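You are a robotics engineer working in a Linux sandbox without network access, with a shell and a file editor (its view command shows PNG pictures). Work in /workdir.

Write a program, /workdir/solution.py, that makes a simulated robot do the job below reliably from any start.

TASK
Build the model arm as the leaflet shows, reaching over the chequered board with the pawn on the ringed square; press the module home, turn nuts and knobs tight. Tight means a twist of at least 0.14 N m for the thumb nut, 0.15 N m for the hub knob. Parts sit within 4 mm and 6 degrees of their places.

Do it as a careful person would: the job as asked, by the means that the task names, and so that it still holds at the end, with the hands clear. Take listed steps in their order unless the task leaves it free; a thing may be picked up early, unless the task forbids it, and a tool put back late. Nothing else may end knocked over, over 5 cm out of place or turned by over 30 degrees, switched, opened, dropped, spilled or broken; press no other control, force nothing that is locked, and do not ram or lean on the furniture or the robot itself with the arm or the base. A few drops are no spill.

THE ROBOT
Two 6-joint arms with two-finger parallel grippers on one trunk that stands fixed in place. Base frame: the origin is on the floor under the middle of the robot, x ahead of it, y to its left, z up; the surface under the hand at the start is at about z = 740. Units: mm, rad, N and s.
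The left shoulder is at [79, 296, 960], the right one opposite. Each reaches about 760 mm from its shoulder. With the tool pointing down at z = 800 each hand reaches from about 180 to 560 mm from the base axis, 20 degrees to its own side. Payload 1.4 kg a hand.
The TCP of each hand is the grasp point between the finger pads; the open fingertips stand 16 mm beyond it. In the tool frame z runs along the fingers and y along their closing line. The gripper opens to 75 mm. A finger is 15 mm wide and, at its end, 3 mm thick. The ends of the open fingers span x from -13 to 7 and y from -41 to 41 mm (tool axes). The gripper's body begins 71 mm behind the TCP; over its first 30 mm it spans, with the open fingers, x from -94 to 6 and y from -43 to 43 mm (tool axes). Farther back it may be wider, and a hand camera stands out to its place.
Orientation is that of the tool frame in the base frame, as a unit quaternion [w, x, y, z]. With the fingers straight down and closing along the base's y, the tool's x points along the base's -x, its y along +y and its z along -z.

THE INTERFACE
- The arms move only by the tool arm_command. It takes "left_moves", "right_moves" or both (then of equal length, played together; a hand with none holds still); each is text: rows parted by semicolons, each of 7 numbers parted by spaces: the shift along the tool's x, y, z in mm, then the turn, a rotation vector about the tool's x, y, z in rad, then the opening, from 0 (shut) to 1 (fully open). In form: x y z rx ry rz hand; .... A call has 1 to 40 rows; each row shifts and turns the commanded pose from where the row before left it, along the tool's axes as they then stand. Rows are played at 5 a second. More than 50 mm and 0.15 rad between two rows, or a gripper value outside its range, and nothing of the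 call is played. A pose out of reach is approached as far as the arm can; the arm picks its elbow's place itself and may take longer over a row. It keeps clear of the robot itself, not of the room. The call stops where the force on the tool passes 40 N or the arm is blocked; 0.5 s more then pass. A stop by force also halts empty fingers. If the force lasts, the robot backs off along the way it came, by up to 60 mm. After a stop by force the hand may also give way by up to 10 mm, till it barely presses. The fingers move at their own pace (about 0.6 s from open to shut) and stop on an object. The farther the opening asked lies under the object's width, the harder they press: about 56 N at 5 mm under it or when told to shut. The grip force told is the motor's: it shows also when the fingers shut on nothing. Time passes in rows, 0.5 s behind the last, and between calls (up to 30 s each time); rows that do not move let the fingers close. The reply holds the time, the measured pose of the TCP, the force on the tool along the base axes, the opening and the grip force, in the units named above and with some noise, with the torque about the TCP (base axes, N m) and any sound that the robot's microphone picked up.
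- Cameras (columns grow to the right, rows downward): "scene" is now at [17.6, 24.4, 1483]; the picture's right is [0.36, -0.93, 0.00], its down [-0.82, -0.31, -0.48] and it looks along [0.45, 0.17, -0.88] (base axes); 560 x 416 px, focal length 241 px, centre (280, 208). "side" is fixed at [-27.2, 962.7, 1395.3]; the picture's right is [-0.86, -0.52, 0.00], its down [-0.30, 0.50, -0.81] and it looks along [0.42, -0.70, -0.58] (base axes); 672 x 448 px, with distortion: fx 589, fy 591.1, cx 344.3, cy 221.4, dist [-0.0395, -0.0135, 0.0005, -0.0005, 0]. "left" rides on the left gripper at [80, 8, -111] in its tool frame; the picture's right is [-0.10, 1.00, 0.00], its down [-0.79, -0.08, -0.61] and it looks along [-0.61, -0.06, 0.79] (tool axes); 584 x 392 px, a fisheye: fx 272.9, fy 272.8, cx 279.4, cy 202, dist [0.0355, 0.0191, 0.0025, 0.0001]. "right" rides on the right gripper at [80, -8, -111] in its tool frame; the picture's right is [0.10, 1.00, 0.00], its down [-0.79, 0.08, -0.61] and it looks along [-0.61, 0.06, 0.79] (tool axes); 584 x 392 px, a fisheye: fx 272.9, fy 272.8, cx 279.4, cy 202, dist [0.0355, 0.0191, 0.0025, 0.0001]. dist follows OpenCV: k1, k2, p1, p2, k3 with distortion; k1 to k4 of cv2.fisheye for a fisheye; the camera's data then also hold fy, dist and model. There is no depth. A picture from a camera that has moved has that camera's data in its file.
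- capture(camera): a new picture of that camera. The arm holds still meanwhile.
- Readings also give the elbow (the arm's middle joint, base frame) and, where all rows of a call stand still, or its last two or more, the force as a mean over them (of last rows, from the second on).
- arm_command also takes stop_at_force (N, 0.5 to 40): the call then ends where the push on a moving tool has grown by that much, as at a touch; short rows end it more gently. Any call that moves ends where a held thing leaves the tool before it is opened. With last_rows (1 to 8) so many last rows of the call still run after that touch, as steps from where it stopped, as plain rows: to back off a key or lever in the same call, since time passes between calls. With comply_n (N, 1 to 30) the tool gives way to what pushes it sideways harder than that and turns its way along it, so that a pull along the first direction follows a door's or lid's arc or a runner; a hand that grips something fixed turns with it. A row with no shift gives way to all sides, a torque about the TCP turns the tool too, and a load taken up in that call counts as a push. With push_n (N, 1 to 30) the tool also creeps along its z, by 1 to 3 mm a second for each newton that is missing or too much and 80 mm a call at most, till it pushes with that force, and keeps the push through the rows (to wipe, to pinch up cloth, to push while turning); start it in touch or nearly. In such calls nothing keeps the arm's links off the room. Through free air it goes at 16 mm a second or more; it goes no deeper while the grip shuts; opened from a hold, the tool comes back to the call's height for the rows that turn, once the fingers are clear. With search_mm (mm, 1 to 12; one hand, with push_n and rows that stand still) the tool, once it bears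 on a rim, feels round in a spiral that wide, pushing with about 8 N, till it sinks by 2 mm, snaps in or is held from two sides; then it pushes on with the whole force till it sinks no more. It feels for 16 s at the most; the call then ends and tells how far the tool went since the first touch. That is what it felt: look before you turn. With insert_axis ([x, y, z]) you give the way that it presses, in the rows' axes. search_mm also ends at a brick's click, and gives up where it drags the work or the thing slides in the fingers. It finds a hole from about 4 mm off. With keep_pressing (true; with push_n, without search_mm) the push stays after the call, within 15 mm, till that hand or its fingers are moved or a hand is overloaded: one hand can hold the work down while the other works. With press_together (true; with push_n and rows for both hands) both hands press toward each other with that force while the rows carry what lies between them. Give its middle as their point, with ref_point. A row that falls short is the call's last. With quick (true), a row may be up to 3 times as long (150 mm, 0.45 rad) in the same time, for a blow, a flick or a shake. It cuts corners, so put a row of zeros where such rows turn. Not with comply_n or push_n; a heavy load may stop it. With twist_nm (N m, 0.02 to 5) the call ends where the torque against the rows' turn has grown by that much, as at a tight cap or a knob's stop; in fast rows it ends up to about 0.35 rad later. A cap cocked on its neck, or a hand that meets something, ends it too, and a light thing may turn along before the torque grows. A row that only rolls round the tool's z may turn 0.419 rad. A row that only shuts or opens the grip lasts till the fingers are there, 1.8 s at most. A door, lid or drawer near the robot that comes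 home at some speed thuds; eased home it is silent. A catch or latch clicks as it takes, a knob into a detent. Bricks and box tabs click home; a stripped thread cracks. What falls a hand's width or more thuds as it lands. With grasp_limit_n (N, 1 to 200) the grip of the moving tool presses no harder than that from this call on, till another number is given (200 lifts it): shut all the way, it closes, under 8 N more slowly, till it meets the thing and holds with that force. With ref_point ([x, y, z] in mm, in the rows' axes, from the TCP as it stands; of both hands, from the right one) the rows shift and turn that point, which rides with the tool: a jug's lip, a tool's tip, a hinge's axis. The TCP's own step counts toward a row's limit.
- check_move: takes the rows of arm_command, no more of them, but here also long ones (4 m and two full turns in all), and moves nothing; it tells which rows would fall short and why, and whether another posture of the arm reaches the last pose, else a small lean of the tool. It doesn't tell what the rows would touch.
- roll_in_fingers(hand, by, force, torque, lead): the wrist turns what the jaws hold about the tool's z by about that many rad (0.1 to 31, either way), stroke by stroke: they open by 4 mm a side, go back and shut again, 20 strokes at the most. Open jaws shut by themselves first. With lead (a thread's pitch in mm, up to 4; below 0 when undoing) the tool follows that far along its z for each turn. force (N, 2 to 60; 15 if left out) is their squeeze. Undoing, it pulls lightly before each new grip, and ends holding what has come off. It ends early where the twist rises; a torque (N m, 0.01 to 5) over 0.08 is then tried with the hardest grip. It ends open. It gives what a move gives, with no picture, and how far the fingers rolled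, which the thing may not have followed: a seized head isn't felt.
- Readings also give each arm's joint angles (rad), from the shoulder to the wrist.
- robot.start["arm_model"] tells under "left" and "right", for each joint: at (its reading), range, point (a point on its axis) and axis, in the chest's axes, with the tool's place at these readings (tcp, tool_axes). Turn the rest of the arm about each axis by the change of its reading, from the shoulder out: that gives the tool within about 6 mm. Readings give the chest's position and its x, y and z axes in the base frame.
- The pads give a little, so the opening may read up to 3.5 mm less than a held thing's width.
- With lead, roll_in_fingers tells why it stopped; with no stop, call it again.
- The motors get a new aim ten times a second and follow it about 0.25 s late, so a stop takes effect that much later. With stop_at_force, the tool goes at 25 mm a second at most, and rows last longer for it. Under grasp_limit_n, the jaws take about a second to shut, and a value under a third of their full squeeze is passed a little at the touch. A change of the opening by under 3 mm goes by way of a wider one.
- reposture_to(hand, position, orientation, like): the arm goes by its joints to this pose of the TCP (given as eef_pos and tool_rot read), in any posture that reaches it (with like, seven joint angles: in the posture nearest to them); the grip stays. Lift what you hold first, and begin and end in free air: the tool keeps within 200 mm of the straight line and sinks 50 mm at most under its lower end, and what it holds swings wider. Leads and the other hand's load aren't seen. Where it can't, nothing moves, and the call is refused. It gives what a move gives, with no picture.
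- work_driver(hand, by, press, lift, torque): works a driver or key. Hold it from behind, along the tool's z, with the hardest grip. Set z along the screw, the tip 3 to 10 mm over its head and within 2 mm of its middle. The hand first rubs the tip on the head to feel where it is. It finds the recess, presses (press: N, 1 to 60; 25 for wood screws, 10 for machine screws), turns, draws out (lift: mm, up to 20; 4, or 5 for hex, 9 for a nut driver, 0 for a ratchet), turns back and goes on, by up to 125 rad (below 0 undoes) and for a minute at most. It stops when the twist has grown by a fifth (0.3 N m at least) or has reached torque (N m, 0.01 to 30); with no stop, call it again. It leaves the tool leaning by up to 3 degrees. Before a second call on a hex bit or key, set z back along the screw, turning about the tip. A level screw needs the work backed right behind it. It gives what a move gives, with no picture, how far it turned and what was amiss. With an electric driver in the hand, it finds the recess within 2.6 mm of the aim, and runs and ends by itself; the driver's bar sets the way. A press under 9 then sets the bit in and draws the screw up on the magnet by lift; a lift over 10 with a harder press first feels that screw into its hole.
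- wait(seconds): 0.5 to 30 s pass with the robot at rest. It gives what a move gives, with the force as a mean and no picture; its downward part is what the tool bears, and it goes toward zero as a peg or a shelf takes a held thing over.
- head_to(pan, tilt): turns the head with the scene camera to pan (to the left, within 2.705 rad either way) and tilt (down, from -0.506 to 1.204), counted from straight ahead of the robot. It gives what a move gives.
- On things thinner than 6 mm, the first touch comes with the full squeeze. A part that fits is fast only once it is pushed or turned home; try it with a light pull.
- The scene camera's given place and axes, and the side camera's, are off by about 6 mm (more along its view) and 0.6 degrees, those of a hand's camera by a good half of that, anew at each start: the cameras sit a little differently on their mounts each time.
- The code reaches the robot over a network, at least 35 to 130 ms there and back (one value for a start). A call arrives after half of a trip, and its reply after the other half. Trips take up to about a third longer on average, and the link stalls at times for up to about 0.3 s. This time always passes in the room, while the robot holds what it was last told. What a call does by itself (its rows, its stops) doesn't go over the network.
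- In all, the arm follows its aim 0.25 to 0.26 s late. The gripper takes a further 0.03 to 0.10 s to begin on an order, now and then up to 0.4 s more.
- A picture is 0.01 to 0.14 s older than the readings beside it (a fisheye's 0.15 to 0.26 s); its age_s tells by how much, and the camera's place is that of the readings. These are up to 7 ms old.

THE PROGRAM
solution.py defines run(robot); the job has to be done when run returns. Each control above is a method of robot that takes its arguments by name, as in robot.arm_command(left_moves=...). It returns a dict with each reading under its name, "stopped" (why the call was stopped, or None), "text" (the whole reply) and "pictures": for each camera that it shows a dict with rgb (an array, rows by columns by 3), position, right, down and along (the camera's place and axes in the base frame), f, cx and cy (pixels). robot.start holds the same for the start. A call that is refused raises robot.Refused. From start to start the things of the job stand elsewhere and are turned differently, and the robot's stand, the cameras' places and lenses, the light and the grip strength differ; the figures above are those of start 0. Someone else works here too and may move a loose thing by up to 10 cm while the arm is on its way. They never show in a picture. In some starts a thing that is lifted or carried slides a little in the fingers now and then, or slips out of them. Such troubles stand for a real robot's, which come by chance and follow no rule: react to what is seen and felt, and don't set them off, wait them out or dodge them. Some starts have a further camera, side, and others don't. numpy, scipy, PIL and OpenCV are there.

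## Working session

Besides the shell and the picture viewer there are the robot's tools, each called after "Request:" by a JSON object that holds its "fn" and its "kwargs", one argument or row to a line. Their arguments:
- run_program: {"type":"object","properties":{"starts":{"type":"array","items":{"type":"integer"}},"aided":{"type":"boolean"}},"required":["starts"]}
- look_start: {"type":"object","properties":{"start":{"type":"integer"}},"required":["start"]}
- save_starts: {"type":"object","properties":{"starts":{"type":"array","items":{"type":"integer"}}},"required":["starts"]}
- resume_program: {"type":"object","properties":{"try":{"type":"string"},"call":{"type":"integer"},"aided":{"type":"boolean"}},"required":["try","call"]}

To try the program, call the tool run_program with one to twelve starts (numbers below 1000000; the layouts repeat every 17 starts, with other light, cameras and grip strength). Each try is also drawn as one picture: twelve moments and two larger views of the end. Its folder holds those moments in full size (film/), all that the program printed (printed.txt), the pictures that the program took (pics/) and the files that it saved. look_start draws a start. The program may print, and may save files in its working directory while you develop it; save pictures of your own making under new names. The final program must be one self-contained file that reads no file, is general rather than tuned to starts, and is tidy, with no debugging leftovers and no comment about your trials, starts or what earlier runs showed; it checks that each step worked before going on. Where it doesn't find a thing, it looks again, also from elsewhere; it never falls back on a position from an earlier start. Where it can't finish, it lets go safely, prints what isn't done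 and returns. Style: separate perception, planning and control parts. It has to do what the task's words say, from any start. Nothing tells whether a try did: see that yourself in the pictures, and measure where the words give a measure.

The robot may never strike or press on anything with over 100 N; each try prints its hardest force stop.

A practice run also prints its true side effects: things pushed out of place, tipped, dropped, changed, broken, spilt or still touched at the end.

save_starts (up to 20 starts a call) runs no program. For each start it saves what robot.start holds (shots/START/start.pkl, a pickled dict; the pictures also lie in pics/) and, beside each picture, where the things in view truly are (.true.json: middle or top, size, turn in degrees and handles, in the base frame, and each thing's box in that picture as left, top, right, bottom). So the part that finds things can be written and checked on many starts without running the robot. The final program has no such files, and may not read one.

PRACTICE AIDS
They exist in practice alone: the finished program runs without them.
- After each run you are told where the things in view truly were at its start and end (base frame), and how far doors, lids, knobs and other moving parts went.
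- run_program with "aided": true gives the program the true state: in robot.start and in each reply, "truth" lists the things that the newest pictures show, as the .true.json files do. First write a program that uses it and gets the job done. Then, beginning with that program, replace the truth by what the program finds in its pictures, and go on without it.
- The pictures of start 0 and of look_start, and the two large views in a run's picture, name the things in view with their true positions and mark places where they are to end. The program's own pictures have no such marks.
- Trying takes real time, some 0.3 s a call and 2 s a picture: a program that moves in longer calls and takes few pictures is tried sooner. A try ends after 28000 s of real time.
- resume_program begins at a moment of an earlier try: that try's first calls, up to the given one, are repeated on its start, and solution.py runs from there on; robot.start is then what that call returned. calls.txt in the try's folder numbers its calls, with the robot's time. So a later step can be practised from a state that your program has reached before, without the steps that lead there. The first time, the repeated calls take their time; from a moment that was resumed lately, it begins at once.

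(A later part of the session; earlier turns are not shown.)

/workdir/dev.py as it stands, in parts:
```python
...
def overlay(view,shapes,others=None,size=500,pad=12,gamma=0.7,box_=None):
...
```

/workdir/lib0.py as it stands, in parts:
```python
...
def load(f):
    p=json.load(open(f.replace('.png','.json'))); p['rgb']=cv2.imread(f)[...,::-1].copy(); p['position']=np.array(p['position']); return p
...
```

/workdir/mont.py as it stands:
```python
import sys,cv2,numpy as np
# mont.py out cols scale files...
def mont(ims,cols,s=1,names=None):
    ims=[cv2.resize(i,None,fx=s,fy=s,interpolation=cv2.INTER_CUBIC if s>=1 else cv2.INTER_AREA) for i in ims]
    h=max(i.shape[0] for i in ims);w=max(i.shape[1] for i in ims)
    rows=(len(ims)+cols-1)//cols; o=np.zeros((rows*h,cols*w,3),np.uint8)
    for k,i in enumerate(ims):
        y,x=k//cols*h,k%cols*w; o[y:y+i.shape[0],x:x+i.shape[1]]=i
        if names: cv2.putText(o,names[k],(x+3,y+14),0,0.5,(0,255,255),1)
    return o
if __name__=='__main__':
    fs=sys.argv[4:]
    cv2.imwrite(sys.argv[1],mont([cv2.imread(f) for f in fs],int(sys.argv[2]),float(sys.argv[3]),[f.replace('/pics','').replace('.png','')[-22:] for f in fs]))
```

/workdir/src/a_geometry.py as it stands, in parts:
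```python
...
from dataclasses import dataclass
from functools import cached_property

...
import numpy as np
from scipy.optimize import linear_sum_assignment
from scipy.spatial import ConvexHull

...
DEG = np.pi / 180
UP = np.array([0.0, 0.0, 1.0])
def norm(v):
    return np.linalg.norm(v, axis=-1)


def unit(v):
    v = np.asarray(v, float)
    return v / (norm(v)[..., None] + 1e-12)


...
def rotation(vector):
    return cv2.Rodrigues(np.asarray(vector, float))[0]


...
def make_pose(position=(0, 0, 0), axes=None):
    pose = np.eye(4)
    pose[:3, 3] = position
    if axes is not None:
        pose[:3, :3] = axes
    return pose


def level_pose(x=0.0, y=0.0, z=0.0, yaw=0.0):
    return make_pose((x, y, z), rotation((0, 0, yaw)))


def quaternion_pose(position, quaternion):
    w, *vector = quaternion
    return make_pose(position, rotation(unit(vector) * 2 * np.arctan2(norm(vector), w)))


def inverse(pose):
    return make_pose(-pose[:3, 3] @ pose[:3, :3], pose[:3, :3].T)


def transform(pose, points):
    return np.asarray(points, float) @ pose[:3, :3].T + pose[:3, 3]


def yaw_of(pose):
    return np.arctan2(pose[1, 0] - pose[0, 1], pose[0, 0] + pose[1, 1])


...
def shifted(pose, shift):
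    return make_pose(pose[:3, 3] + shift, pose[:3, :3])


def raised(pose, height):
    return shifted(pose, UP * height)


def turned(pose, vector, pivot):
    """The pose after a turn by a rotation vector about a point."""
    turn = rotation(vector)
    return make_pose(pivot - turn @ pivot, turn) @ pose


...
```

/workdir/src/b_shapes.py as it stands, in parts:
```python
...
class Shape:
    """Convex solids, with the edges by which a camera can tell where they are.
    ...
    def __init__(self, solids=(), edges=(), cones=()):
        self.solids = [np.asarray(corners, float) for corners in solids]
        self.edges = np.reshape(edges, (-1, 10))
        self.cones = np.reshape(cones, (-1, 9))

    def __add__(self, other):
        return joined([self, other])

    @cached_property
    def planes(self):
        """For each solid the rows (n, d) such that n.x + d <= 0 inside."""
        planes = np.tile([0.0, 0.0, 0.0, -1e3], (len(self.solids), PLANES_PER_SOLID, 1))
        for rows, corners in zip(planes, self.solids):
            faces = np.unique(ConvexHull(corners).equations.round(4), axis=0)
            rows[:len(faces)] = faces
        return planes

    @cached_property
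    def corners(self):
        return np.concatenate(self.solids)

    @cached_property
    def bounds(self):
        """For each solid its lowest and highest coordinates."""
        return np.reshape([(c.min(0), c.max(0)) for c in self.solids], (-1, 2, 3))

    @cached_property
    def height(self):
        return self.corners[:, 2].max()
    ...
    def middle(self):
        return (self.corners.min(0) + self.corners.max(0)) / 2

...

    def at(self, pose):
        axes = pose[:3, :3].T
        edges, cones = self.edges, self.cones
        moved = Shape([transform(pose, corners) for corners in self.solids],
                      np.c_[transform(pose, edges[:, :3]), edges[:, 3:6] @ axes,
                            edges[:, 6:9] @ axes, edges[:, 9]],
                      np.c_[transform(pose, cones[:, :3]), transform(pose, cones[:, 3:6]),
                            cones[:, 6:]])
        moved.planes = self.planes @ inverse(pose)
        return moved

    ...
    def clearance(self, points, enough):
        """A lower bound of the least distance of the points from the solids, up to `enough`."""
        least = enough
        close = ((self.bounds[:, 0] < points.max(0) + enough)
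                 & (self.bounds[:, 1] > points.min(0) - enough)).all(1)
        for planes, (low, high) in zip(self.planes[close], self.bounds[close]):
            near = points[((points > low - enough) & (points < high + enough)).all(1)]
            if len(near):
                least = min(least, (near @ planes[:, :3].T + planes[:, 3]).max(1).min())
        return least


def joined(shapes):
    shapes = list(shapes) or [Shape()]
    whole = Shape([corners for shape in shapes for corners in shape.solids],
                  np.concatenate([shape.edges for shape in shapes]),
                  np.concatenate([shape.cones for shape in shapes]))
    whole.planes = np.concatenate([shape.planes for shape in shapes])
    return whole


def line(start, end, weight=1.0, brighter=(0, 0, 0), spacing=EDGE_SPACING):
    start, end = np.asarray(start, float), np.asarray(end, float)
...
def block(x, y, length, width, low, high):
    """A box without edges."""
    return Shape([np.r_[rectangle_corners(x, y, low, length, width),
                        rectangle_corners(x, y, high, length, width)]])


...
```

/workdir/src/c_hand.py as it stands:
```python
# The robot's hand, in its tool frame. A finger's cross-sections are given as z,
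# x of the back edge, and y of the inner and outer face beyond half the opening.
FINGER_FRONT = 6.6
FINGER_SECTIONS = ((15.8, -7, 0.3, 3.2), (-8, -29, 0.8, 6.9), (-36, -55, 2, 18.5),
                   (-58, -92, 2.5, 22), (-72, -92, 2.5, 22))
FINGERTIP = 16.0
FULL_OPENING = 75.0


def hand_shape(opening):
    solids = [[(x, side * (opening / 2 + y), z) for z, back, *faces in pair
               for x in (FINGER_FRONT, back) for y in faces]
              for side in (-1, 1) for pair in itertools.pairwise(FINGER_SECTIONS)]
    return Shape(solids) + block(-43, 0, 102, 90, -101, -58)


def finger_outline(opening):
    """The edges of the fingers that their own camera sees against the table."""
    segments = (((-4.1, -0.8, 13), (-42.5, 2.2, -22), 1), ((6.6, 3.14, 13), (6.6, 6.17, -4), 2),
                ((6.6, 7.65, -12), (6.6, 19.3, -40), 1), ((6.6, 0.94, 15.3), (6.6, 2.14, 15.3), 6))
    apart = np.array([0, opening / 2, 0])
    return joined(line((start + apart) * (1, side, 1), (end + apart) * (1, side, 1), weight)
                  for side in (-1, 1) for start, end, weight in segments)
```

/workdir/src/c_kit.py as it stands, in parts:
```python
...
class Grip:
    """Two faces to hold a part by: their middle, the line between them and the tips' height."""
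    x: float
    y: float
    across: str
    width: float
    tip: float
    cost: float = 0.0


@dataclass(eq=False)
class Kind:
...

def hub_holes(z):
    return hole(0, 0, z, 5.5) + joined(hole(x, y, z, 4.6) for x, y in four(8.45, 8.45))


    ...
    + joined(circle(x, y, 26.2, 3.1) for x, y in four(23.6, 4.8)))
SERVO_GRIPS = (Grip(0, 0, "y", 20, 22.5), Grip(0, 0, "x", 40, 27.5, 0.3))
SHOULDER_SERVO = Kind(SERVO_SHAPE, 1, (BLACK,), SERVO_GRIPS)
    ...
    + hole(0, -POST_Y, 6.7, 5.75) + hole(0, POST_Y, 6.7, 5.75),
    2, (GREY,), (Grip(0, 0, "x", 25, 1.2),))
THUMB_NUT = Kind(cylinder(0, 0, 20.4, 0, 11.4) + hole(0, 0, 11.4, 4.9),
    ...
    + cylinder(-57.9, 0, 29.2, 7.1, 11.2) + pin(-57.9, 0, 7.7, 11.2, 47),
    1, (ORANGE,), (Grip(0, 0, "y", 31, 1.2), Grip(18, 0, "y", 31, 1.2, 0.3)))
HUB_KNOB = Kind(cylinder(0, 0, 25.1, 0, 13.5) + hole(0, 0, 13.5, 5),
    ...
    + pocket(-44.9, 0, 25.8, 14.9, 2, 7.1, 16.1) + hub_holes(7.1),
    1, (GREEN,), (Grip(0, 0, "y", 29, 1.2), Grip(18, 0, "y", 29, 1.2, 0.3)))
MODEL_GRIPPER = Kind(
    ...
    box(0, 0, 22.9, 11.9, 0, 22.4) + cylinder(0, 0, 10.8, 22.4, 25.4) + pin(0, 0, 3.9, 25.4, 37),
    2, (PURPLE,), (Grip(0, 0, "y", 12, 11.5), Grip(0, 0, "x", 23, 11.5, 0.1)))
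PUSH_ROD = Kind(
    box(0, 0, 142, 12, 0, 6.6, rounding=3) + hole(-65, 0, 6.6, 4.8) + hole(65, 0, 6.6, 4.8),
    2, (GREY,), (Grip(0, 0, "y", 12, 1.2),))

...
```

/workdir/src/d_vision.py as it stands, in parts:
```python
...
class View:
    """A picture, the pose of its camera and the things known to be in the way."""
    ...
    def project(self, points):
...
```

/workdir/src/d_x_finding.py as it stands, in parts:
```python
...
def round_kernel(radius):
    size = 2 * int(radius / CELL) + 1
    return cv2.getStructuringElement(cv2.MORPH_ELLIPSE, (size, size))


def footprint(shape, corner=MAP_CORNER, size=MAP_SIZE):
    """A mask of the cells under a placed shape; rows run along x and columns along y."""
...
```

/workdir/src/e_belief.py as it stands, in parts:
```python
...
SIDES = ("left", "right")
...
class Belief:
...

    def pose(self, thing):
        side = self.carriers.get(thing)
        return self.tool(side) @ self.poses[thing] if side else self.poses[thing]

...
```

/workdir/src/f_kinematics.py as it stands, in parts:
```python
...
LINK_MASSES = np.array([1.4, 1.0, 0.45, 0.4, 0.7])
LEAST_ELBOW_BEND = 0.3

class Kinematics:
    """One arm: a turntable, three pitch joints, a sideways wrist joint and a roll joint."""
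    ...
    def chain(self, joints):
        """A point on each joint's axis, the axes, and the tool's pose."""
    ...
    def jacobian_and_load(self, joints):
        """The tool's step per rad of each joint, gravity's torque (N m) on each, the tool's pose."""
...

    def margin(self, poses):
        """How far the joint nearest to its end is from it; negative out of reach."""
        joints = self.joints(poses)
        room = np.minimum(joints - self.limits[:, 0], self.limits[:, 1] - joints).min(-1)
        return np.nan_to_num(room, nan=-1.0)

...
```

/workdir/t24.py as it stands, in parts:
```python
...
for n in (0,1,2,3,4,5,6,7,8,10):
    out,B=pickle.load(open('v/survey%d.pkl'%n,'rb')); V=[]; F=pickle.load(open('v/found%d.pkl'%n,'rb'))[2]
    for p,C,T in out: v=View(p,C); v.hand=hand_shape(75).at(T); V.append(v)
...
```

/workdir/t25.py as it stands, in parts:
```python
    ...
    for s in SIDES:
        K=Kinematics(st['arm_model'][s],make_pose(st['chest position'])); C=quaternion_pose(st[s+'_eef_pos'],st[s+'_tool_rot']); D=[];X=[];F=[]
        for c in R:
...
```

```bash
cd /workdir; python3 - <<'E'
s=open('src/b_shapes.py').read()
s=s.replace('''    def at(self, pose):
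''','''    @cached_property
    def skeleton(self):
        """Points along the edges of the solids, each of which joins two rings of corners."""
        rings = [np.stack(np.split(corners, 2)) for corners in self.solids]
        start = np.concatenate([np.r_[ring[0], ring[1], ring[0]] for ring in rings])
        end = np.concatenate([np.r_[*np.roll(ring, 1, 1), ring[1]] for ring in rings])
        counts = np.ceil(norm(end - start) / 5).clip(1, 40).astype(int)
        edge = np.repeat(np.arange(len(counts)), counts)
        share = (np.cumsum(counts)[edge] - np.arange(len(edge))) / counts[edge]
        return start[edge] + (end - start)[edge] * share[:, None]

    def at(self, pose):
''')
s=s.replace('''        return least


def joined''','''        return least

    def gap(self, other, pose, enough):
        """The distance, up to `enough`, from another shape that has this pose."""
        points = transform(pose, other.skeleton)
        least = self.clearance(points, enough)
        near = ((self.skeleton > points.min(0) - enough) & (self.skeleton < points.max(0) + enough)).all(1)
        if least > 0 and near.any():
            return other.clearance(transform(inverse(pose), self.skeleton[near]), least)
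        return least


def joined''')
open('src/b_shapes.py','w').write(s)

s=open('src/c_hand.py').read()
s=s.replace('''def finger_outline''','''@cache
def hand_hull(opening):
    """The hand with its camera and wrist, and some room round all but the fingers."""
    return (hand_shape(opening) + block(-43, 0, 112, 104, -105, -54) + block(84, 0, 56, 64, -142, -94)
            + block(-43, 0, 84, 84, -215, -105))


def finger_outline''')
open('src/c_hand.py','w').write(s)
s=open('src/a_geometry.py').read()
s=s.replace("import cached_property","import cache, cached_property").replace("from scipy.optimize import linear_sum_assignment\n","")
open('src/a_geometry.py','w').write(s)

s=open('src/e_belief.py').read()
s=s.replace('''    def pose(self, thing):
''','''    def reach(self, side):
        """The arm's kinematics, corrected by the larger of its errors."""
        arm = self.kinematics[side]
        offset, sag, _, base, _, length, _ = np.split(self.errors[side], [6, 12, 18, 24, 26, 27])
        return Reach(arm, offset + sag * arm.jacobian_and_load(self.postures[side].joints)[1],
                     shifted(turned(np.eye(4), base[3:], arm.base), base[:3]), level_pose(z=length[0]))

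    def pose(self, thing):
''')
open('src/e_belief.py','w').write(s)

s=open('src/f_kinematics.py').read()
a=s.index('    def margin')
s=s[:a].replace("LEAST_ELBOW_BEND = 0.3","LEAST_ELBOW_BEND = 0.42\nPAST_THE_MIDDLE = 190")+'''
class Reach:
    """Kinematics in terms of the tool's true poses and the joints' readings."""

    def __init__(self, arm, offsets, mount, extension):
        self.arm, self.offsets, self.mount, self.extension = arm, offsets, mount, extension
        self.base = arm.base
        self.low = arm.limits[:, 0] - offsets.clip(max=0)
        self.high = arm.limits[:, 1] - offsets.clip(min=0)

    def joints(self, poses):
        return self.arm.joints(inverse(self.mount) @ poses @ inverse(self.extension)) - self.offsets

    def forward(self, joints):
        return self.mount @ self.arm.forward(joints + self.offsets) @ self.extension

    def margin(self, poses):
        """How far the joint nearest to its end is from it; negative out of reach."""
        poses = np.asarray(poses)
        joints = self.joints(poses)
        room = np.minimum(joints - self.low, self.high - joints).min(-1)
        own_side = poses[..., 1, 3] * np.sign(self.base[1]) + PAST_THE_MIDDLE
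        return np.nan_to_num(np.minimum(room, own_side / 400), nan=-1.0)

    def outward(self, point):
        return unit((point - self.base) * (1, 1, 0))

    def pose_at(self, bearing, radius, height, lean):
        """A tool pose by its bearing (degrees, toward the arm's own side) and outward lean."""
        turn = level_pose(*self.base[:2], 0, bearing * DEG * np.sign(self.base[1]))
        return turn @ make_pose((radius, 0, height), tool_axes(0, lean * DEG))


def tool_axes(yaw, lean):
    """The axes of a tool that points down, leaning away from its camera, and faces along yaw."""
    return rotation((0, 0, yaw)) @ rotation((0, -lean, 0)) @ np.diag([-1.0, 1.0, -1.0])
'''
open('src/f_kinematics.py','w').write(s)
E
cat > src/g_planning.py <<'E'
# =============================================================================
# Planning: grasps, stopovers and paths
# =============================================================================

LEANS = np.array([-33, -24, -12, 0, 8, 16, 24, 32, 39, 45, 52]) * DEG
JAW_GAPS = (10.0, 6.0, 3.5)
HOVER = 12.0
LEAST_MARGIN = 0.04
FURNITURE = (block(600, 0, 1000, 1800, TABLE_Z - 50, TABLE_Z) + block(0, 0, 330, 900, 600, 905)
             + block(0, 0, 100, 110, 900, 1500) + block(60, 300, 130, 130, 900, 1030)
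             + block(60, -300, 130, 130, 900, 1030))


@dataclass
class Berth:
    """A pose of a part at rest, and how far it has to rise to come free."""
    pose: np.ndarray
    depth: float = 0.0


@dataclass
class Transfer:
    """One pick and place; `grasp` is the tool's pose in the part's frame."""
    cost: float
    side: str
    grip: Grip
    grasp: np.ndarray
    target: Berth
    pick_opening: float
    release_opening: float


def grasp_of(grip, yaw, lean):
    """The tool's pose with the end of the fingers over the grip's middle, at the tips' height."""
    axes = tool_axes(yaw, lean)
    anchor = axes @ (np.clip(lean / (8 * DEG), -4, 2.5) - 0.5, 0, FINGERTIP)
    lowest = min(axes[2] @ (x, 0, FINGERTIP) for x in (-7, FINGER_FRONT))
    return make_pose((grip.x - anchor[0], grip.y - anchor[1], grip.tip - lowest), axes)


@cache
def grasps_of(kind):
    """Grips and grasps, but for those that the kind's symmetry turns into one another."""
    yaws = {"y": (0, 180), "x": (90, 270), "any": range(0, 360, 15)}
    return [(grip, grasp_of(grip, yaw * DEG, lean)) for grip in kind.grips for yaw in yaws[grip.across]
            if yaw - yaws[grip.across][0] < 360 / kind.turns for lean in LEANS]


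@cache
def symmetries(kind):
    return np.array([level_pose(yaw=2 * np.pi * turn / kind.turns) for turn in range(kind.turns)])


def headroom(kind, grip, berth):
    """How far the hand rises at a berth to be clear of it, with the part or without."""
    return max(berth.depth, kind.shape.height - grip.tip) + HOVER


def reach_cost(reach, tools, rise):
    """How awkward tool poses are for an arm that also has to rise from them."""
    margin = np.minimum(*(reach.margin(tools + np.multiply.outer(height, level_pose(z=1) - np.eye(4)))
                          for height in (-6, rise)))
    lean = np.arccos(np.clip(-tools[..., 2, 2], -1, 1))
    cost = 0.8 * np.maximum(1 - margin / 0.16, 0) + (lean / (38 * DEG)) ** 2
    return np.where(margin > LEAST_MARGIN, cost, np.inf)


class Planner:
    """Plans for one part, among the things that stand round it."""

    def __init__(self, reaches, obstacles):
        self.reaches, self.things = reaches, obstacles
        self.obstacles = obstacles + FURNITURE
        self._openings = {}

    def opening_at(self, tool, width):
        """The cost of the tightness round a grip, and how far the hand can open there."""
        key = width, *np.rint(tool[:3].ravel() * 50)
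        if key not in self._openings:
            best = np.inf, None
            for cost, jaw_gap in zip((0, 0.1, 0.4), JAW_GAPS):
                opening = min(width + 2 * jaw_gap, FULL_OPENING)
                gap = self.obstacles.gap(hand_hull(opening), raised(tool, 3), 4) if cost < best[0] else 0
                if gap > 1.5 and self.obstacles.gap(hand_hull(opening), raised(tool, 35), 2) > 1.5:
                    best = min(best, (cost + 0.3 * (4 - gap), opening))
            self._openings[key] = best
        return self._openings[key]

    def _best_turn(self, tools, costs, width):
        """Cost, index and opening of the best of some equivalent tool poses."""
        best = np.inf, 0, None
        for index in np.argsort(costs):
            if costs[index] >= best[0]:
                break
            cost, opening = self.opening_at(tools[index], width)
            if costs[index] + cost < best[0]:
                best = costs[index] + cost, index, opening
        return best

    def _options(self, kind, source, target):
        """Every hand and grasp with its least cost and, for both ends, its poses and costs."""
        grips, grasps = zip(*grasps_of(kind))
        local = symmetries(kind) @ np.array(grasps)[:, None]
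        for side, reach in self.reaches.items():
            ends = []
            for berth, weight in ((source, 0.7), (target, 1.0)):
                rise = np.array([[headroom(kind, grip, berth)] for grip in grips])
                ends += berth.pose @ local, weight * reach_cost(reach, berth.pose @ local, rise)
            least = ends[1].min(1) + ends[3].min(1)
            for i in np.flatnonzero(least < np.inf):
                yield least[i] + grips[i].cost, side, grips[i], local[i], *(end[i] for end in ends)

    def transfer(self, kind, source, target, limit=np.inf):
        """The best way, if any costs less than the limit, to take a part from one berth to another."""
        best = None
        options = sorted(self._options(kind, source, target), key=lambda option: option[0])
        for least, side, grip, local, picks, pick_costs, places, place_costs in options:
            if least >= limit:
                break
            place_cost, j, release_opening = self._best_turn(places, place_costs, grip.width)
            if place_cost < limit:
                pick_cost, i, pick_opening = self._best_turn(picks, pick_costs, grip.width)
                if pick_cost + place_cost + grip.cost < limit:
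                    limit = pick_cost + place_cost + grip.cost
                    best = Transfer(limit, side, grip, local[i],
                                    Berth(places[j] @ inverse(local[i]), target.depth),
                                    pick_opening, min(release_opening, grip.width + 12))
        return best

    def free_spots(self, kind, table):
        """Berths on the table, well clear of everything, before each arm and between the two."""
        blocked = (footprint(self.things) | (table == 0)).astype(np.float32)
        half = int((kind.shape.radius + 30) / CELL)
        centred = level_pose(*-kind.shape.middle[:2])
        for yaw in np.arange(0, 359 / kind.turns, 30) * DEG:
            turn = level_pose(yaw=yaw) @ centred
            cells = footprint(kind.shape.at(turn), -CELL * half, (2 * half + 1,) * 2)
            room = cv2.dilate(cells, round_kernel(18)).astype(np.float32)
            spots = MAP_CORNER + CELL * np.argwhere(cv2.filter2D(blocked, -1, room) < 0.5)
            anchors = (300, 0), (400, 0), (380, 280), (380, -280)
            for index in {norm(spots - anchor).argmin() for anchor in anchors if len(spots)}:
                yield Berth(level_pose(*spots[index], TABLE_Z) @ turn)

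    def route(self, kind, source, target, table):
        """The transfers to the target: one, or two by way of a stopover on the table."""
        direct = self.transfer(kind, source, target)
        best, limit = ([direct], direct.cost - 1.2) if direct else ([], np.inf)
        if limit < 0.5:
            return best

        def least_cost(spot):
            return sum(min((option[0] for option in self._options(kind, *leg)), default=np.inf)
                       for leg in ((source, spot), (spot, target)))

        spots = [(least_cost(spot), spot) for spot in self.free_spots(kind, table)]
        for least, spot in sorted(spots, key=lambda entry: entry[0]):
            first = least < limit - 0.2 and self.transfer(kind, source, spot, limit)
            second = first and self.transfer(kind, first.target, target, limit - first.cost)
            if second:
                best, limit = [first, second], first.cost + second.cost
        return best

    def stroke(self, grip, seat):
        """The hand, its first pose and the angle of the best clockwise stroke on a nut or knob."""
        step, best = 10 * DEG, (0, None, None, 0)
        for lean, (side, reach) in itertools.product(sorted(LEANS, key=abs), self.reaches.items()):
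            ease = np.cos(lean) ** 4
            if best[0] >= ease * LONGEST_STROKE:
                break
            tools = np.array([seat @ grasp_of(grip, -yaw, lean) for yaw in np.arange(36) * step])
            free = [cost < np.inf and self.obstacles.gap(hand_hull(grip.width + 12), tool, 3) > 2
                    for tool, cost in zip(tools, reach_cost(reach, tools, 22))]
            for first in range(len(tools)):
                angle = min((np.argmin(np.r_[np.roll(free, -first), False]) - 1) * step, LONGEST_STROKE)
                if ease * angle > best[0]:
                    best = ease * angle, side, tools[first], angle
        return best[1:]

    def path(self, side, start, goal, hull):
        """Joint angles to pass between two tool poses with a hull clear of everything, or None."""
        reach = self.reaches[side]
        ends = [(pose[:3, 3], self.obstacles.gap(hull, pose, PATH_GAP)) for pose in (start, goal)]
        near = norm(goal[:2, 3] - start[:2, 3]) < 50
        lowest = max(start[2, 3], goal[2, 3], TABLE_Z + CRUISE_HEIGHT + hull.height)
        routes = ([lifted(reach, start, lowest + rise, radius), lifted(reach, goal, lowest + rise, radius)]
                  for rise in (10, 40, 70, 100, 140, 190) for radius in (np.inf, 420, 320))
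        for vias in itertools.chain([[]] * int(near), routes):
            corners = reach.joints(np.array([start, *vias, goal]))
            if not np.isnan(corners).any() and all(reach.margin(via) > 0 for via in vias):
                if all(self._leg_is_clear(reach, *leg, hull, ends) for leg in itertools.pairwise(corners)):
                    return corners
        return None

    def _leg_is_clear(self, reach, first, last, hull, ends):
        count = int(norm((last - first) * JOINT_LEVERS) / 18) + 2
        for joints in np.linspace(first, last, count)[1:]:
            tool = reach.forward(joints)
            needed = min(PATH_GAP, *(gap - 2 + 0.12 * norm(tool[:2, 3] - end[:2]) for end, gap in ends))
            if self.obstacles.gap(hull, tool, max(needed, 1)) < needed:
                return False
        return True


LONGEST_STROKE = 200 * DEG
PATH_GAP = 16.0
CRUISE_HEIGHT = 45.0
JOINT_LEVERS = np.array([500, 450, 350, 250, 200, 120])


def lifted(reach, tool, height, radius):
    """A tool pose at this height and within this radius, leaning as little more as need be."""
    out = reach.outward(tool[:3, 3])
    excess = max((tool[:3, 3] - reach.base) @ out - radius, 0)
    tool = shifted(tool, UP * (height - tool[2, 3]) - out * excess)
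    poses = [turned(tool, np.cross(out, UP) * lean * DEG, tool[:3, 3])
             for lean in (0, 6, -6, 12, -12, 20, 30, 40, 50, 60, 75)]
    return poses[np.argmax(reach.margin(poses) > LEAST_MARGIN)]
E
cat > t26.py <<'E'
from dev import *
import dev
for n in map(int,sys.argv[1:]):
    st=pickle.load(open('runs/006_start%d/start.pkl'%n,'rb')); t0=time.time()
    K={s:Kinematics(st['arm_model'][s],make_pose(st['chest position'])) for s in SIDES}; RE={s:Reach(K[s],np.r_[0,0,0,.03,0,0],np.eye(4),level_pose(z=4)) for s in SIDES}
    B,L,F,cl,table=pickle.load(open('v/found%d.pkl'%n,'rb')); F=[(getattr(dev,k),P) for k,P in F]
    fixed=BASEBOARD.shape.at(B)+LEAFLET_SHAPE.at(L)+Shape(cl); poses={BOARD:B}
    for i,(k,P) in enumerate(F):
        if k is LOADED_STAND: fixed+=STAND_SHAPE.at(P); F[i]=(MODEL_GRIPPER,raised(P,STAND_FLOOR))
    print(n,B[:2,3].round(),end=': ')
    for S in STEPS:
        i=[k for k,P in F].index(S.kind); k,P=F.pop(i); pl=Planner(RE,fixed+joined(k.shape.at(P) for k,P in F)); T=poses[S.name]=poses[S.base]@S.seat
        src=Berth(P,51 if k is MODEL_GRIPPER else 0); r=pl.route(k,src,Berth(T,S.entry),table)
        o=''
        for t in r:
            p=pl.path(t.side,raised(src.pose@t.grasp,src.depth+12),raised(t.target.pose@t.grasp,t.target.depth+12),hand_hull(t.grip.width)+k.shape.at(inverse(t.grasp))); src=t.target
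            o+='%s%d/%.1f%s '%(t.side[0],round(np.arcsin(-t.grasp[2,0])/DEG),t.cost,'NOPATH' if p is None else '')
        if S.twist:
            g=k.grips[0]; s,f,a=pl.stroke(Grip(0,0,'y',g.width,4),T); o+='S(%s %d %d)'%(s and s[0],round(np.arcsin(-f[2,0])/DEG) if s else 0,a/DEG)
        if len(r)!=1 or r[0].cost>1.2 or 'NO' in o or (S.twist and a<1.7): print('[%s: %s]'%(S.name,o.strip() or 'NONE'),end=' ')
        fixed+=k.shape.at(T)
    print('%.0fs'%(time.time()-t0))
E
python3 t26.py 0 1 2 3 4 5 > /tmp/a.txt & python3 t26.py 6 7 8 9 10 11 > /tmp/b.txt; wait; cat /tmp/a.txt /tmp/b.txt
```

```text
0 [446. 176.]: [shoulder servo: l32/1.3] [shoulder knob: r0/0.0 l0/0.0 S(l 0 200)] [forearm: r0/0.0 l8/0.1] [model gripper: l32/1.2] [push rod: NONE] 3s
1 [462. 173.]: [first counterweight: r0/0.0 l0/0.0] [elbow horn: r0/0.0 l0/0.0] [forearm: r0/0.0 l0/0.0] [elbow knob: r0/0.0 l0/0.0 S(l 8 200)] [model gripper: r0/0.0 l24/0.7] [push rod: r32/1.2 l-12/0.2] 3s
2 [490.  33.]: [shoulder servo: l39/1.8 l0/0.1] [first thumb nut: l24/0.7 S(l 24 90)] [shoulder horn: l32/1.2] [upper arm: l39/2.1 l-12/0.5] [first counterweight: r0/0.0 l0/0.1] [second counterweight: r0/0.0 l0/0.1] [elbow servo: l-24/1.5] [elbow horn: NONE] [forearm: r32/1.2] [elbow knob: l32/1.2 S(r 32 90)] [model gripper: r32/1.2] [finger servo: r39/1.8] [push rod: NONE] 4s
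3 [425. 174.]: [shoulder horn: l39/1.8] [shoulder knob: l32/1.2 S(l 0 200)] [first counterweight: r24/0.7 l0/0.0] [elbow servo: r-12/0.2 l0/0.0] [elbow knob: r0/0.0 l0/0.0 S(l 8 200)] [model gripper: r39/1.8] [push rod: NONE] 3s
4 [477. 163.]: [clamp bar: l39/1.9] [first counterweight: r0/0.0 l0/0.0] [forearm: r0/0.0 l16/0.3] [elbow knob: r0/0.0 l-12/0.2 S(l 16 119)] [model gripper: l32/1.2] 2s
5 [551.  35.]: [first thumb nut: l32/1.2 S(l 32 50)] [second thumb nut: l45/2.4 S(l 24 130)] [shoulder horn: l32/1.5] [upper arm: NONE] [shoulder knob: l32/1.5 S(l 32 100)] [first counterweight: r0/0.0 l24/0.7] [elbow servo: r45/2.7] [elbow horn: r39/1.8] [forearm: r0/0.0 l39/2.1] [elbow knob: r39/1.8 S(r 45 80)] [model gripper: r45/2.4] [finger servo: NONE] [push rod: NONE] 3s
6 [437. 130.]: [first counterweight: r0/0.0 l0/0.0] [forearm: r0/0.0 l8/0.2] [elbow knob: r32/1.2 S(l 8 189)] [finger servo: l32/1.5] [push rod: NONE] 4s
7 [463.  55.]: [shoulder servo: l-24/0.7 l0/0.1] [shoulder horn: r0/0.0 l0/0.0] [shoulder knob: r0/0.0 l0/0.0 S(l 8 200)] [second counterweight: r0/0.0 l0/0.0] [forearm: r0/0.0 l24/0.7] [elbow knob: l-24/0.7 S(l 24 90)] [finger servo: r39/2.6] [push rod: NONE] 5s
8 [511. -12.]: [clamp bar: l0/0.0 l24/0.7] [first thumb nut: l24/0.9 S(l 32 70)] [upper arm: l0/0.0 l-24/1.0] [first counterweight: r0/0.0 l-12/0.3] [second counterweight: r0/0.0 l-12/0.3] [elbow servo: r-33/1.3] [elbow knob: r32/1.2 S(r 32 90)] [model gripper: r32/1.2] [finger servo: r39/1.8] [push rod: NONE] 2s
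9 [493.  36.]: [first thumb nut: l-12/0.3 S(l 24 90)] [shoulder knob: r0/0.0 l0/0.0 S(l 16 180)] [first counterweight: r0/0.0 l0/0.0] [elbow servo: r-33/1.7] [elbow horn: l32/1.2] [forearm: r0/0.0 l32/1.2] [elbow knob: l32/1.2 S(r 32 80)] [model gripper: r32/1.2] [finger servo: NONE] [push rod: NONE] 2s
10 [437. -20.]: [shoulder servo: l24/0.7 l0/0.1] [second counterweight: r32/1.2] [elbow horn: r39/1.8] [push rod: NONE] 2s
11 [487. 130.]: [elbow servo: r0/0.0 l-12/0.4] [forearm: r0/0.0 l16/0.6] [elbow knob: l39/1.8 S(l 24 110)] [model gripper: r-12/0.2 l-12/0.3] [finger servo: r0/0.0 l32/1.2] [push rod: NONE] 2s
```

```bash
cd /workdir; cat > t27.py <<'E'
from dev import *
for n in range(12,17):
    T={}
    for f in glob.glob('shots/%d/pics/*.true.json'%n):
        j=json.load(open(f)); j=j if isinstance(j,list) else j.get('things',j)
        for t in j: T[t['name'],round(t['centre'][0])]=t
    print(n,[(t['name'],t['centre'][:2],t['yaw'],round(min(norm(np.array(t['centre'][:2])-(60,y)) for y in(300,-300)))) for t in T.values() if 'baseb' in t['name'] or min(norm(np.array(t['centre'][:2])-(60,y)) for y in(300,-300))>570])
ims=[]
for n in range(17):
    st=pickle.load(open('shots/%d/start.pkl'%n,'rb'))
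    if 'side' not in st['pictures'] or len(ims)>=6: continue
    v=View(st['pictures']['side']); T=quaternion_pose(st['left_eef_pos'],st['left_tool_rot'])
    c=v.project(transform(T,(0,0,-80))); h=589*150/norm(v.eye-T[:3,3])
    sh=Shape(edges=(box(84,0,56,64,-142,-94)+box(-43,0,112,104,-105,-54)+finger_outline(75)).edges)
    ims.append(overlay(v,[sh.at(T)],size=600,box_=(*c,h),gamma=.5))
cv2.imwrite('v/a.png',mont(ims,3))
E
python3 t27.py
```

```text
12 [('chequered baseboard', [487.0, 80.0], -90.0, 480), ('push rod', [663.0, 170.0], 106.0, 617)]
13 [('chequered baseboard', [437.0, 80.0], -90.0, 436)]
14 [('chequered baseboard', [537.0, 180.0], -90.0, 492), ('shoulder servo', [623.0, 591.0], -98.0, 634), ('clamp bar', [723.0, 458.0], -178.0, 682), ('model gripper', [642.0, -71.0], -57.0, 625), ('push rod', [667.0, 111.0], -94.0, 636)]
15 [('chequered baseboard', [481.0, 17.0], -85.0, 507), ('clamp bar', [672.0, 363.0], 113.0, 615), ('push rod', [640.0, 29.0], -112.0, 640)]
16 [('chequered baseboard', [449.0, 141.0], -94.0, 420), ('push rod', [584.0, 44.0], 85.0, 583)]
```

View /workdir/v/a.png

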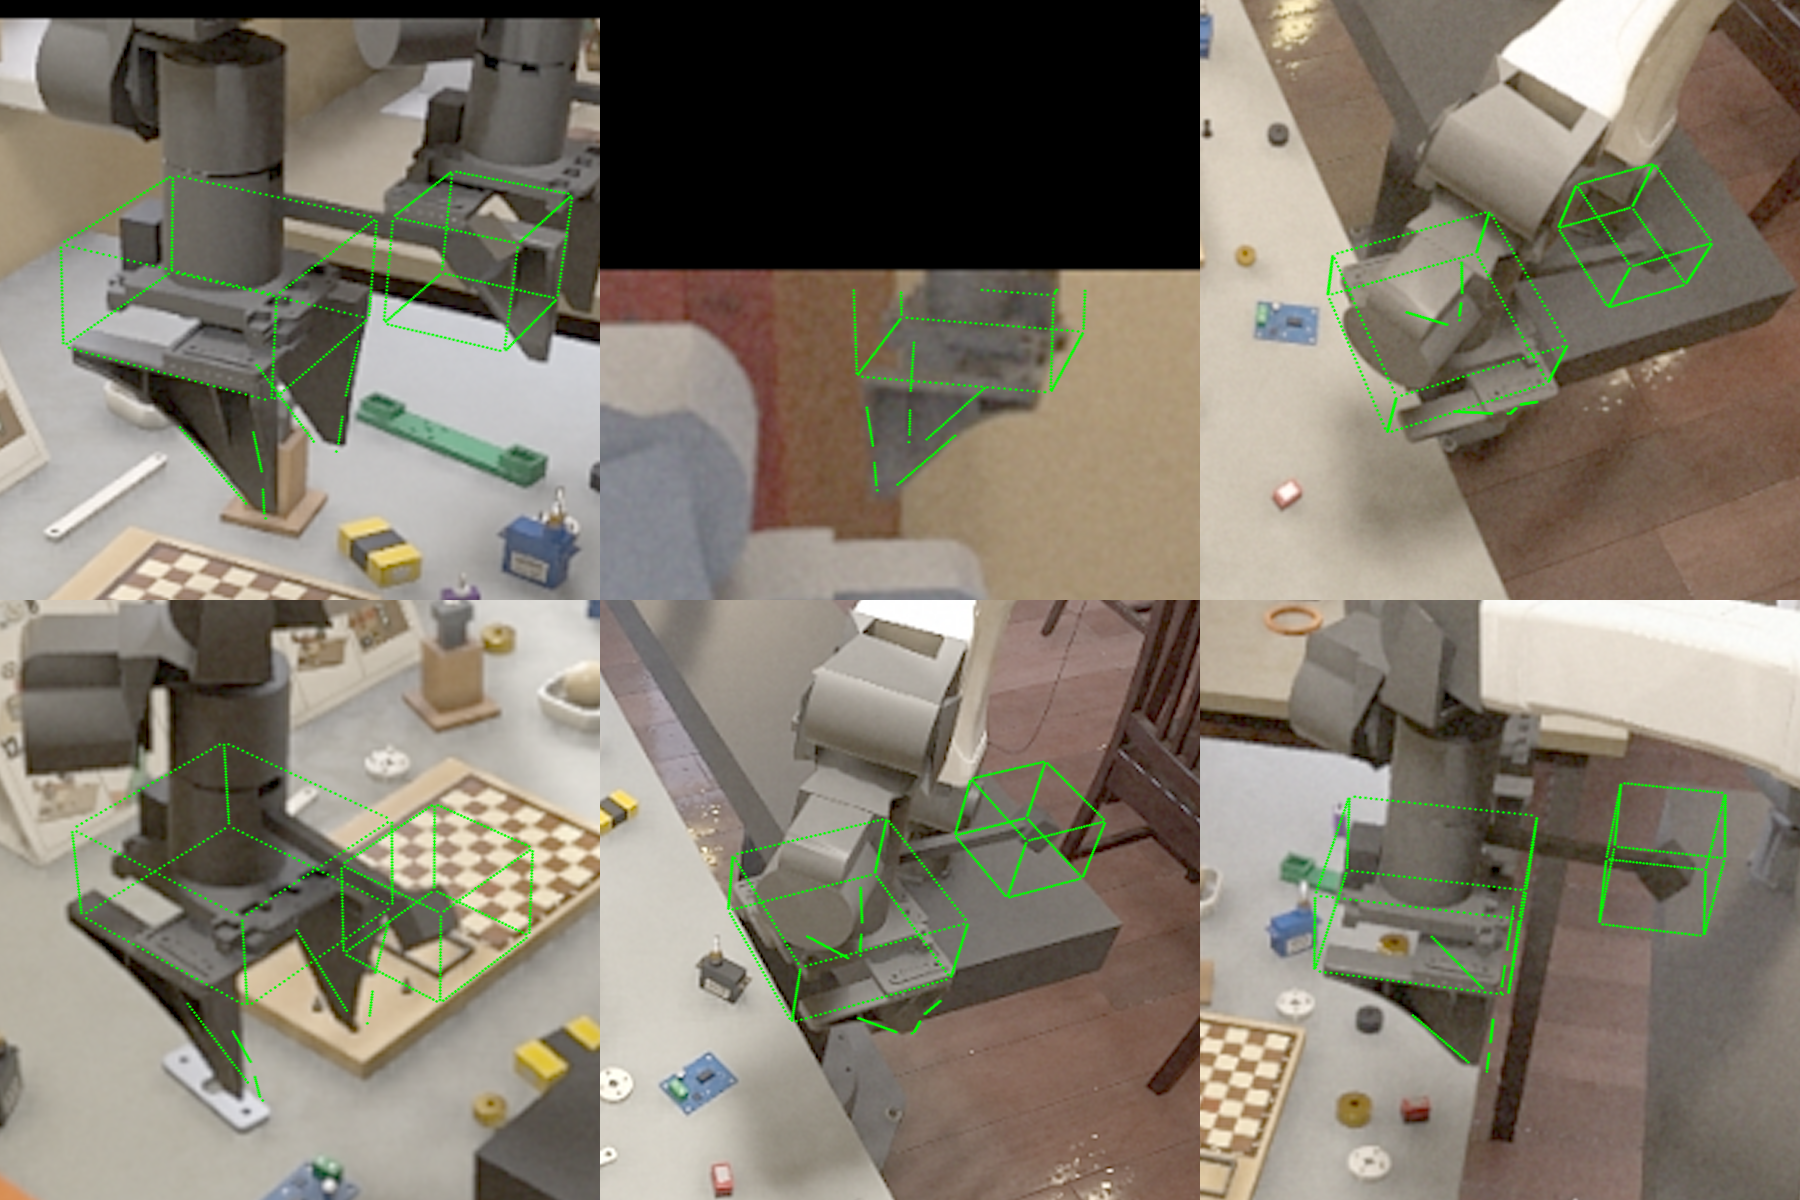

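```bash
cd /workdir; python3 - <<'E'
s=open('src/c_hand.py').read()
s=s.replace('''    return (hand_shape(opening) + block(-43, 0, 112, 104, -105, -54) + block(84, 0, 56, 64, -142, -94)
            + block(-43, 0, 84, 84, -215, -105))''','''    camera = Shape([[(x, y, z) for y in (-26, 26)
                     for x, z in ((90, -98), (110, -124), (84, -144), (64, -118))]])
    return joined([hand_shape(opening), block(-43, 0, 112, 100, -105, -55), camera,
                   block(30, 0, 100, 36, -140, -114), block(-48, 0, 84, 80, -215, -105)])''')
open('src/c_hand.py','w').write(s)
s=open('src/c_kit.py').read()
s=s.replace('''    """Two faces to hold a part by: their middle, the line between them and the tips' height."""
''','''    """Two faces to hold a part by: their middle, the line between them and the tips' height.

    With a `swing`, the jaws come down that much askew and turn the part as they shut.
    """
''').replace('''    cost: float = 0.0

''','''    cost: float = 0.0
    swing: float = 0.0

''',1)
s=s.replace('''def hub_holes''','''def bar_grips(across, width, places):
    """Grips across a bar at places along it, of which the first is the best."""
    return tuple(Grip(place * (across == "y"), place * (across == "x"), across, width, 1.2,
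                      abs(place - places[0]) / 50 + np.sqrt(abs(swing) / 30), swing * DEG)
                 for place in places for swing in (0, -15, 15, -30, 30, -45, 45))


def hub_holes''')
s=s.replace('(Grip(0, 0, "x", 25, 1.2),))','bar_grips("x", 25, (0, -22, 22)))')
s=s.replace('(Grip(0, 0, "y", 31, 1.2), Grip(18, 0, "y", 31, 1.2, 0.3)))','bar_grips("y", 31, (0, 20, -25, 70)) + (Grip(-57.9, 0, "any", 8, 14, 1.2),))')
s=s.replace('(Grip(0, 0, "y", 29, 1.2), Grip(18, 0, "y", 29, 1.2, 0.3)))','bar_grips("y", 29, (0, 20, 50)))')
s=s.replace('(Grip(0, 0, "y", 12, 1.2),))','bar_grips("y", 12, (0, -25, 25, -55, 55)))')
s=s.replace('Grip(0, 0, "x", 40, 27.5, 0.3))','Grip(0, 0, "x", 40, 27.5, 0.3), Grip(10, 0, "any", 5, 52, 0.9))')
s=s.replace('Grip(0, 0, "x", 23, 11.5, 0.1)))','Grip(0, 0, "x", 23, 11.5, 0.1),\n                  Grip(0, 0, "any", 4, 26.5, 0.9)))')
open('src/c_kit.py','w').write(s)
s=open('src/g_planning.py').read()
s=s.replace("45, 52])","45, 50, 56])")
a=s.index('    def _options'); b=s.index('    def free_spots')
s=s[:a]+'''    def _options(self, kind, source, target):
        """Every hand and grasp with its least cost and, for both ends, its poses and costs."""
        grips, held, approached = grasps_of(kind)
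        for side, reach in self.reaches.items():
            ends = []
            for berth, grasps, weight in ((source, approached, 0.6), (target, held, 1.0)):
                rise = np.array([[headroom(kind, grip, berth)] for grip in grips])
                ends += berth.pose @ grasps, weight * reach_cost(reach, berth.pose @ grasps, rise)
            least = ends[1].min(1) + ends[3].min(1)
            for i in np.flatnonzero(least < np.inf):
                yield least[i] + grips[i].cost, side, grips[i], held[i], *(end[i] for end in ends)

    def transfer(self, kind, source, target, limit=np.inf):
        """The best way, if any costs less than the limit, to take a part from one berth to another."""
        best = None
        options = sorted(self._options(kind, source, target), key=lambda option: option[0])
        for least, side, grip, held, picks, pick_costs, places, place_costs in options:
            if least >= limit:
                break
            span = (grip.width + 18 * abs(np.sin(grip.swing))) / np.cos(grip.swing)
            pick_cost, i, pick_opening = self._best_turn(picks, pick_costs, round(span))
            swung = raised(picks[i] @ inverse(held[i]), 1)
            if pick_cost >= limit or grip.swing and self.things.gap(kind.shape, swung, 5) < 5:
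                continue
            place_cost, j, release_opening = self._best_turn(places, place_costs, grip.width)
            if pick_cost + place_cost + grip.cost < limit:
                limit = pick_cost + place_cost + grip.cost
                best = Transfer(limit, side, grip, inverse(source.pose) @ picks[i], held[i],
                                Berth(places[j] @ inverse(held[i]), target.depth),
                                pick_opening, min(release_opening, grip.width + 12))
        return best

'''+s[b:]
a=s.index('@cache\ndef grasps_of'); b=s.index('def headroom')
s=s[:a]+'''@cache
def grasps_of(kind):
    """Grips, each with a row of equivalent grasps: as the part is held, and as it is approached."""
    yaws = {"y": (0, 180), "x": (90, 270), "any": range(0, 360, 10)}
    symmetries = np.array([level_pose(yaw=2 * np.pi * turn / kind.turns) for turn in range(kind.turns)])
    grips, *grasps = zip(*(
        (grip, *(symmetries @ grasp_of(grip, yaw * DEG + swing, lean) for swing in (0, grip.swing)))
        for grip in kind.grips for yaw in yaws[grip.across]
        if yaw - yaws[grip.across][0] < 360 / kind.turns for lean in LEANS))
    return grips, *np.array(grasps)


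'''+s[b:]
s=s.replace('''"""One pick and place; `grasp` is the tool's pose in the part's frame."""''','''"""One pick and place, with the tool's pose in the part's frame before and after the jaws shut."""''').replace("    grasp: np.ndarray\n","    approach: np.ndarray\n    grasp: np.ndarray\n")
s=s.replace('''                opening = min(width + 2 * jaw_gap, FULL_OPENING)
                gap = self.obstacles.gap(hand_hull(opening), raised(tool, 3), 4) if cost < best[0] else 0
''','''                opening = width + 2 * jaw_gap
                if cost >= best[0] or opening > FULL_OPENING:
                    continue
                gap = self.obstacles.gap(hand_hull(opening), raised(tool, 3), 4)
''')
open('src/g_planning.py','w').write(s)
s=open('t26.py').read()
s=s.replace("'NOPATH' if p is None else ''","('g%d,%d'%(t.grip.x+t.grip.y,t.grip.swing/DEG) if t.grip.cost>.35 else '')+('NOPATH' if p is None else '')").replace("raised(src.pose@t.grasp,","raised(src.pose@t.approach,").replace("len(r)!=1 or r[0].cost>1.2","not r or max(t.cost for t in r)>1.3")
open('t26.py','w').write(s)
E
python3 t26.py 0 1 2 3 4 5 > /tmp/a.txt & python3 t26.py 6 7 8 9 10 11 > /tmp/b.txt; wait; cat /tmp/a.txt /tmp/b.txt
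```

```text
0 [446. 176.]: [push rod: l45/3.0g0,14NOPATH] 3s
1 [462. 173.]: 3s
2 [490.  33.]: [shoulder servo: l39/1.7 l0/0.1] [first thumb nut: l24/0.6 S(l 24 90)] [upper arm: l39/2.1g20,0 l-12/0.6g20,0] [elbow servo: l-24/1.4] [elbow horn: r45/2.2] [elbow knob: l32/1.1 S(r 32 90)] [finger servo: r39/1.7] [push rod: NONE] 5s
3 [425. 174.]: [shoulder horn: l39/1.7] [elbow knob: r39/1.7 S(l 8 200)] [model gripper: r39/1.7] 2s
4 [477. 163.]: [clamp bar: l24/1.4g0,-14] [first counterweight: l39/1.7] 3s
5 [551.  35.]: [first thumb nut: l32/1.1 S(l 32 50)] [second thumb nut: l45/2.2 S(l 24 130)] [shoulder horn: l32/1.4] [upper arm: l45/3.4g-57,0] [elbow servo: r45/2.5] [elbow horn: r39/1.7] [forearm: r0/0.0 l32/2.1g50,0] [elbow knob: r39/1.7 S(r 45 80)] [model gripper: r45/2.2] [finger servo: r50/3.7g0,0] [push rod: NONE] 6s
6 [437. 130.]: [finger servo: l32/1.5] [push rod: r32/2.6g-25,-29] 3s
7 [463.  55.]: [elbow knob: l-24/0.6 S(l 24 90)] [finger servo: r39/2.5] [push rod: r39/2.4g0,-14] 3s
8 [511. -12.]: [first thumb nut: l24/0.8 S(l 32 70)] [upper arm: l-12/1.4g-57,0] [elbow knob: r32/1.1 S(r 32 90)] [finger servo: r39/1.7] [push rod: NONE] 3s
9 [493.  36.]: [first thumb nut: l-12/0.3 S(l 24 90)] [shoulder knob: r39/1.7 S(l 16 180)] [elbow servo: r-33/1.6] [forearm: r32/1.8g0,-14] [elbow knob: l32/1.1 S(r 32 80)] [finger servo: r45/3.1g0,0] [push rod: NONE] 4s
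10 [437. -20.]: [elbow horn: r39/1.7] [push rod: r39/2.8g-55,0] 2s
11 [487. 130.]: [elbow knob: l39/1.7 S(l 24 110)] [push rod: r50/4.4g0,-45] 4s
```

```bash
cd /workdir; cat > t28.py <<'E'
from dev import *
import dev
for n in map(int,sys.argv[1:]):
    st=pickle.load(open('runs/006_start%d/start.pkl'%n,'rb')); t0=time.time()
    K={s:Kinematics(st['arm_model'][s],make_pose(st['chest position'])) for s in SIDES}; RE={s:Reach(K[s],np.r_[0,0,0,.03,0,0],np.eye(4),level_pose(z=4)) for s in SIDES}
    B,L,F,cl,table=pickle.load(open('v/found%d.pkl'%n,'rb')); F=[(getattr(dev,k),P) for k,P in F]; k=PUSH_ROD; P=dict(F)[k]
    fixed=BASEBOARD.shape.at(B)+LEAFLET_SHAPE.at(L)+Shape(cl); poses={BOARD:B}
    for S in STEPS: poses[S.name]=poses[S.base]@S.seat
    print(n,P[:2,3].round(),round(yaw_of(P)/DEG),'board edge',round(B[0,3]+95),'leaflet',round(L[0,3]))
    for name,o in (('early',joined(kk.shape.at(Q) for kk,Q in F if kk is not k)),('late',STAND_SHAPE.at(dict(F)[LOADED_STAND])+joined(S.kind.shape.at(poses[S.name]) for S in STEPS[:-1]))):
        pl=Planner(RE,fixed+o); grips,held,app=grasps_of(k); res=[]; c=[0,0]
        for s in SIDES:
            C=reach_cost(RE[s],P@app,18)
            for i,j in np.argwhere(C<99):
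                g=grips[i]; span=(g.width+18*abs(np.sin(g.swing)))/np.cos(g.swing); c[0]+=1
                if pl.opening_at(P@app[i,j],round(span))[0]<9:
                    c[1]+=1
                    if pl.things.gap(k.shape,raised(P@app[i,j]@inverse(held[i,j]),1),5)>=5: res.append((round(C[i,j]+g.cost,1).item(),s[0],g.x,round(g.swing/DEG),round(np.arcsin(-held[i,j][2,0])/DEG)))
        print('  ',name,c,len(res),sorted(res)[:3])
E
python3 t28.py 0 2 5 8 9 11
```

```text
0 [594. -27.] 87 board edge 541 leaflet 673
   early [145, 63] 41 [(1.7, 'r', 0, -30, 32), (1.8, 'r', 0, -15, 39), (1.9, 'r', -25, -15, 32)]
   late [145, 50] 29 [(1.7, 'r', 0, -30, 32), (1.8, 'r', 0, -15, 39), (1.9, 'r', -25, -15, 32)]
2 [643.  -5.] 78 board edge 585 leaflet 733
   early [70, 19] 12 [(2.4, 'r', 0, -30, 45), (2.5, 'r', 0, -15, 45), (2.6, 'r', -25, -30, 39)]
   late [70, 0] 0 []
5 [714.  -6.] 99 board edge 646 leaflet 783
   early [4, 0] 0 []
   late [4, 0] 0 []
8 [654.  69.] 86 board edge 606 leaflet 701
   early [48, 11] 0 []
   late [48, 2] 0 []
9 [627.   6.] 82 board edge 588 leaflet 719
   early [86, 19] 3 [(2.8, 'l', -25, 45, 39), (2.8, 'r', -55, -30, 32), (3.5, 'l', -55, 30, 45)]
   late [86, 0] 0 []
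11 [642.  52.] 102 board edge 582 leaflet 729
   early [73, 21] 12 [(2.1, 'l', 0, 15, 45), (2.1, 'l', 0, 30, 39), (2.4, 'l', -25, 45, 32)]
   late [73, 1] 1 [(3.0, 'r', 0, -45, 50)]
```

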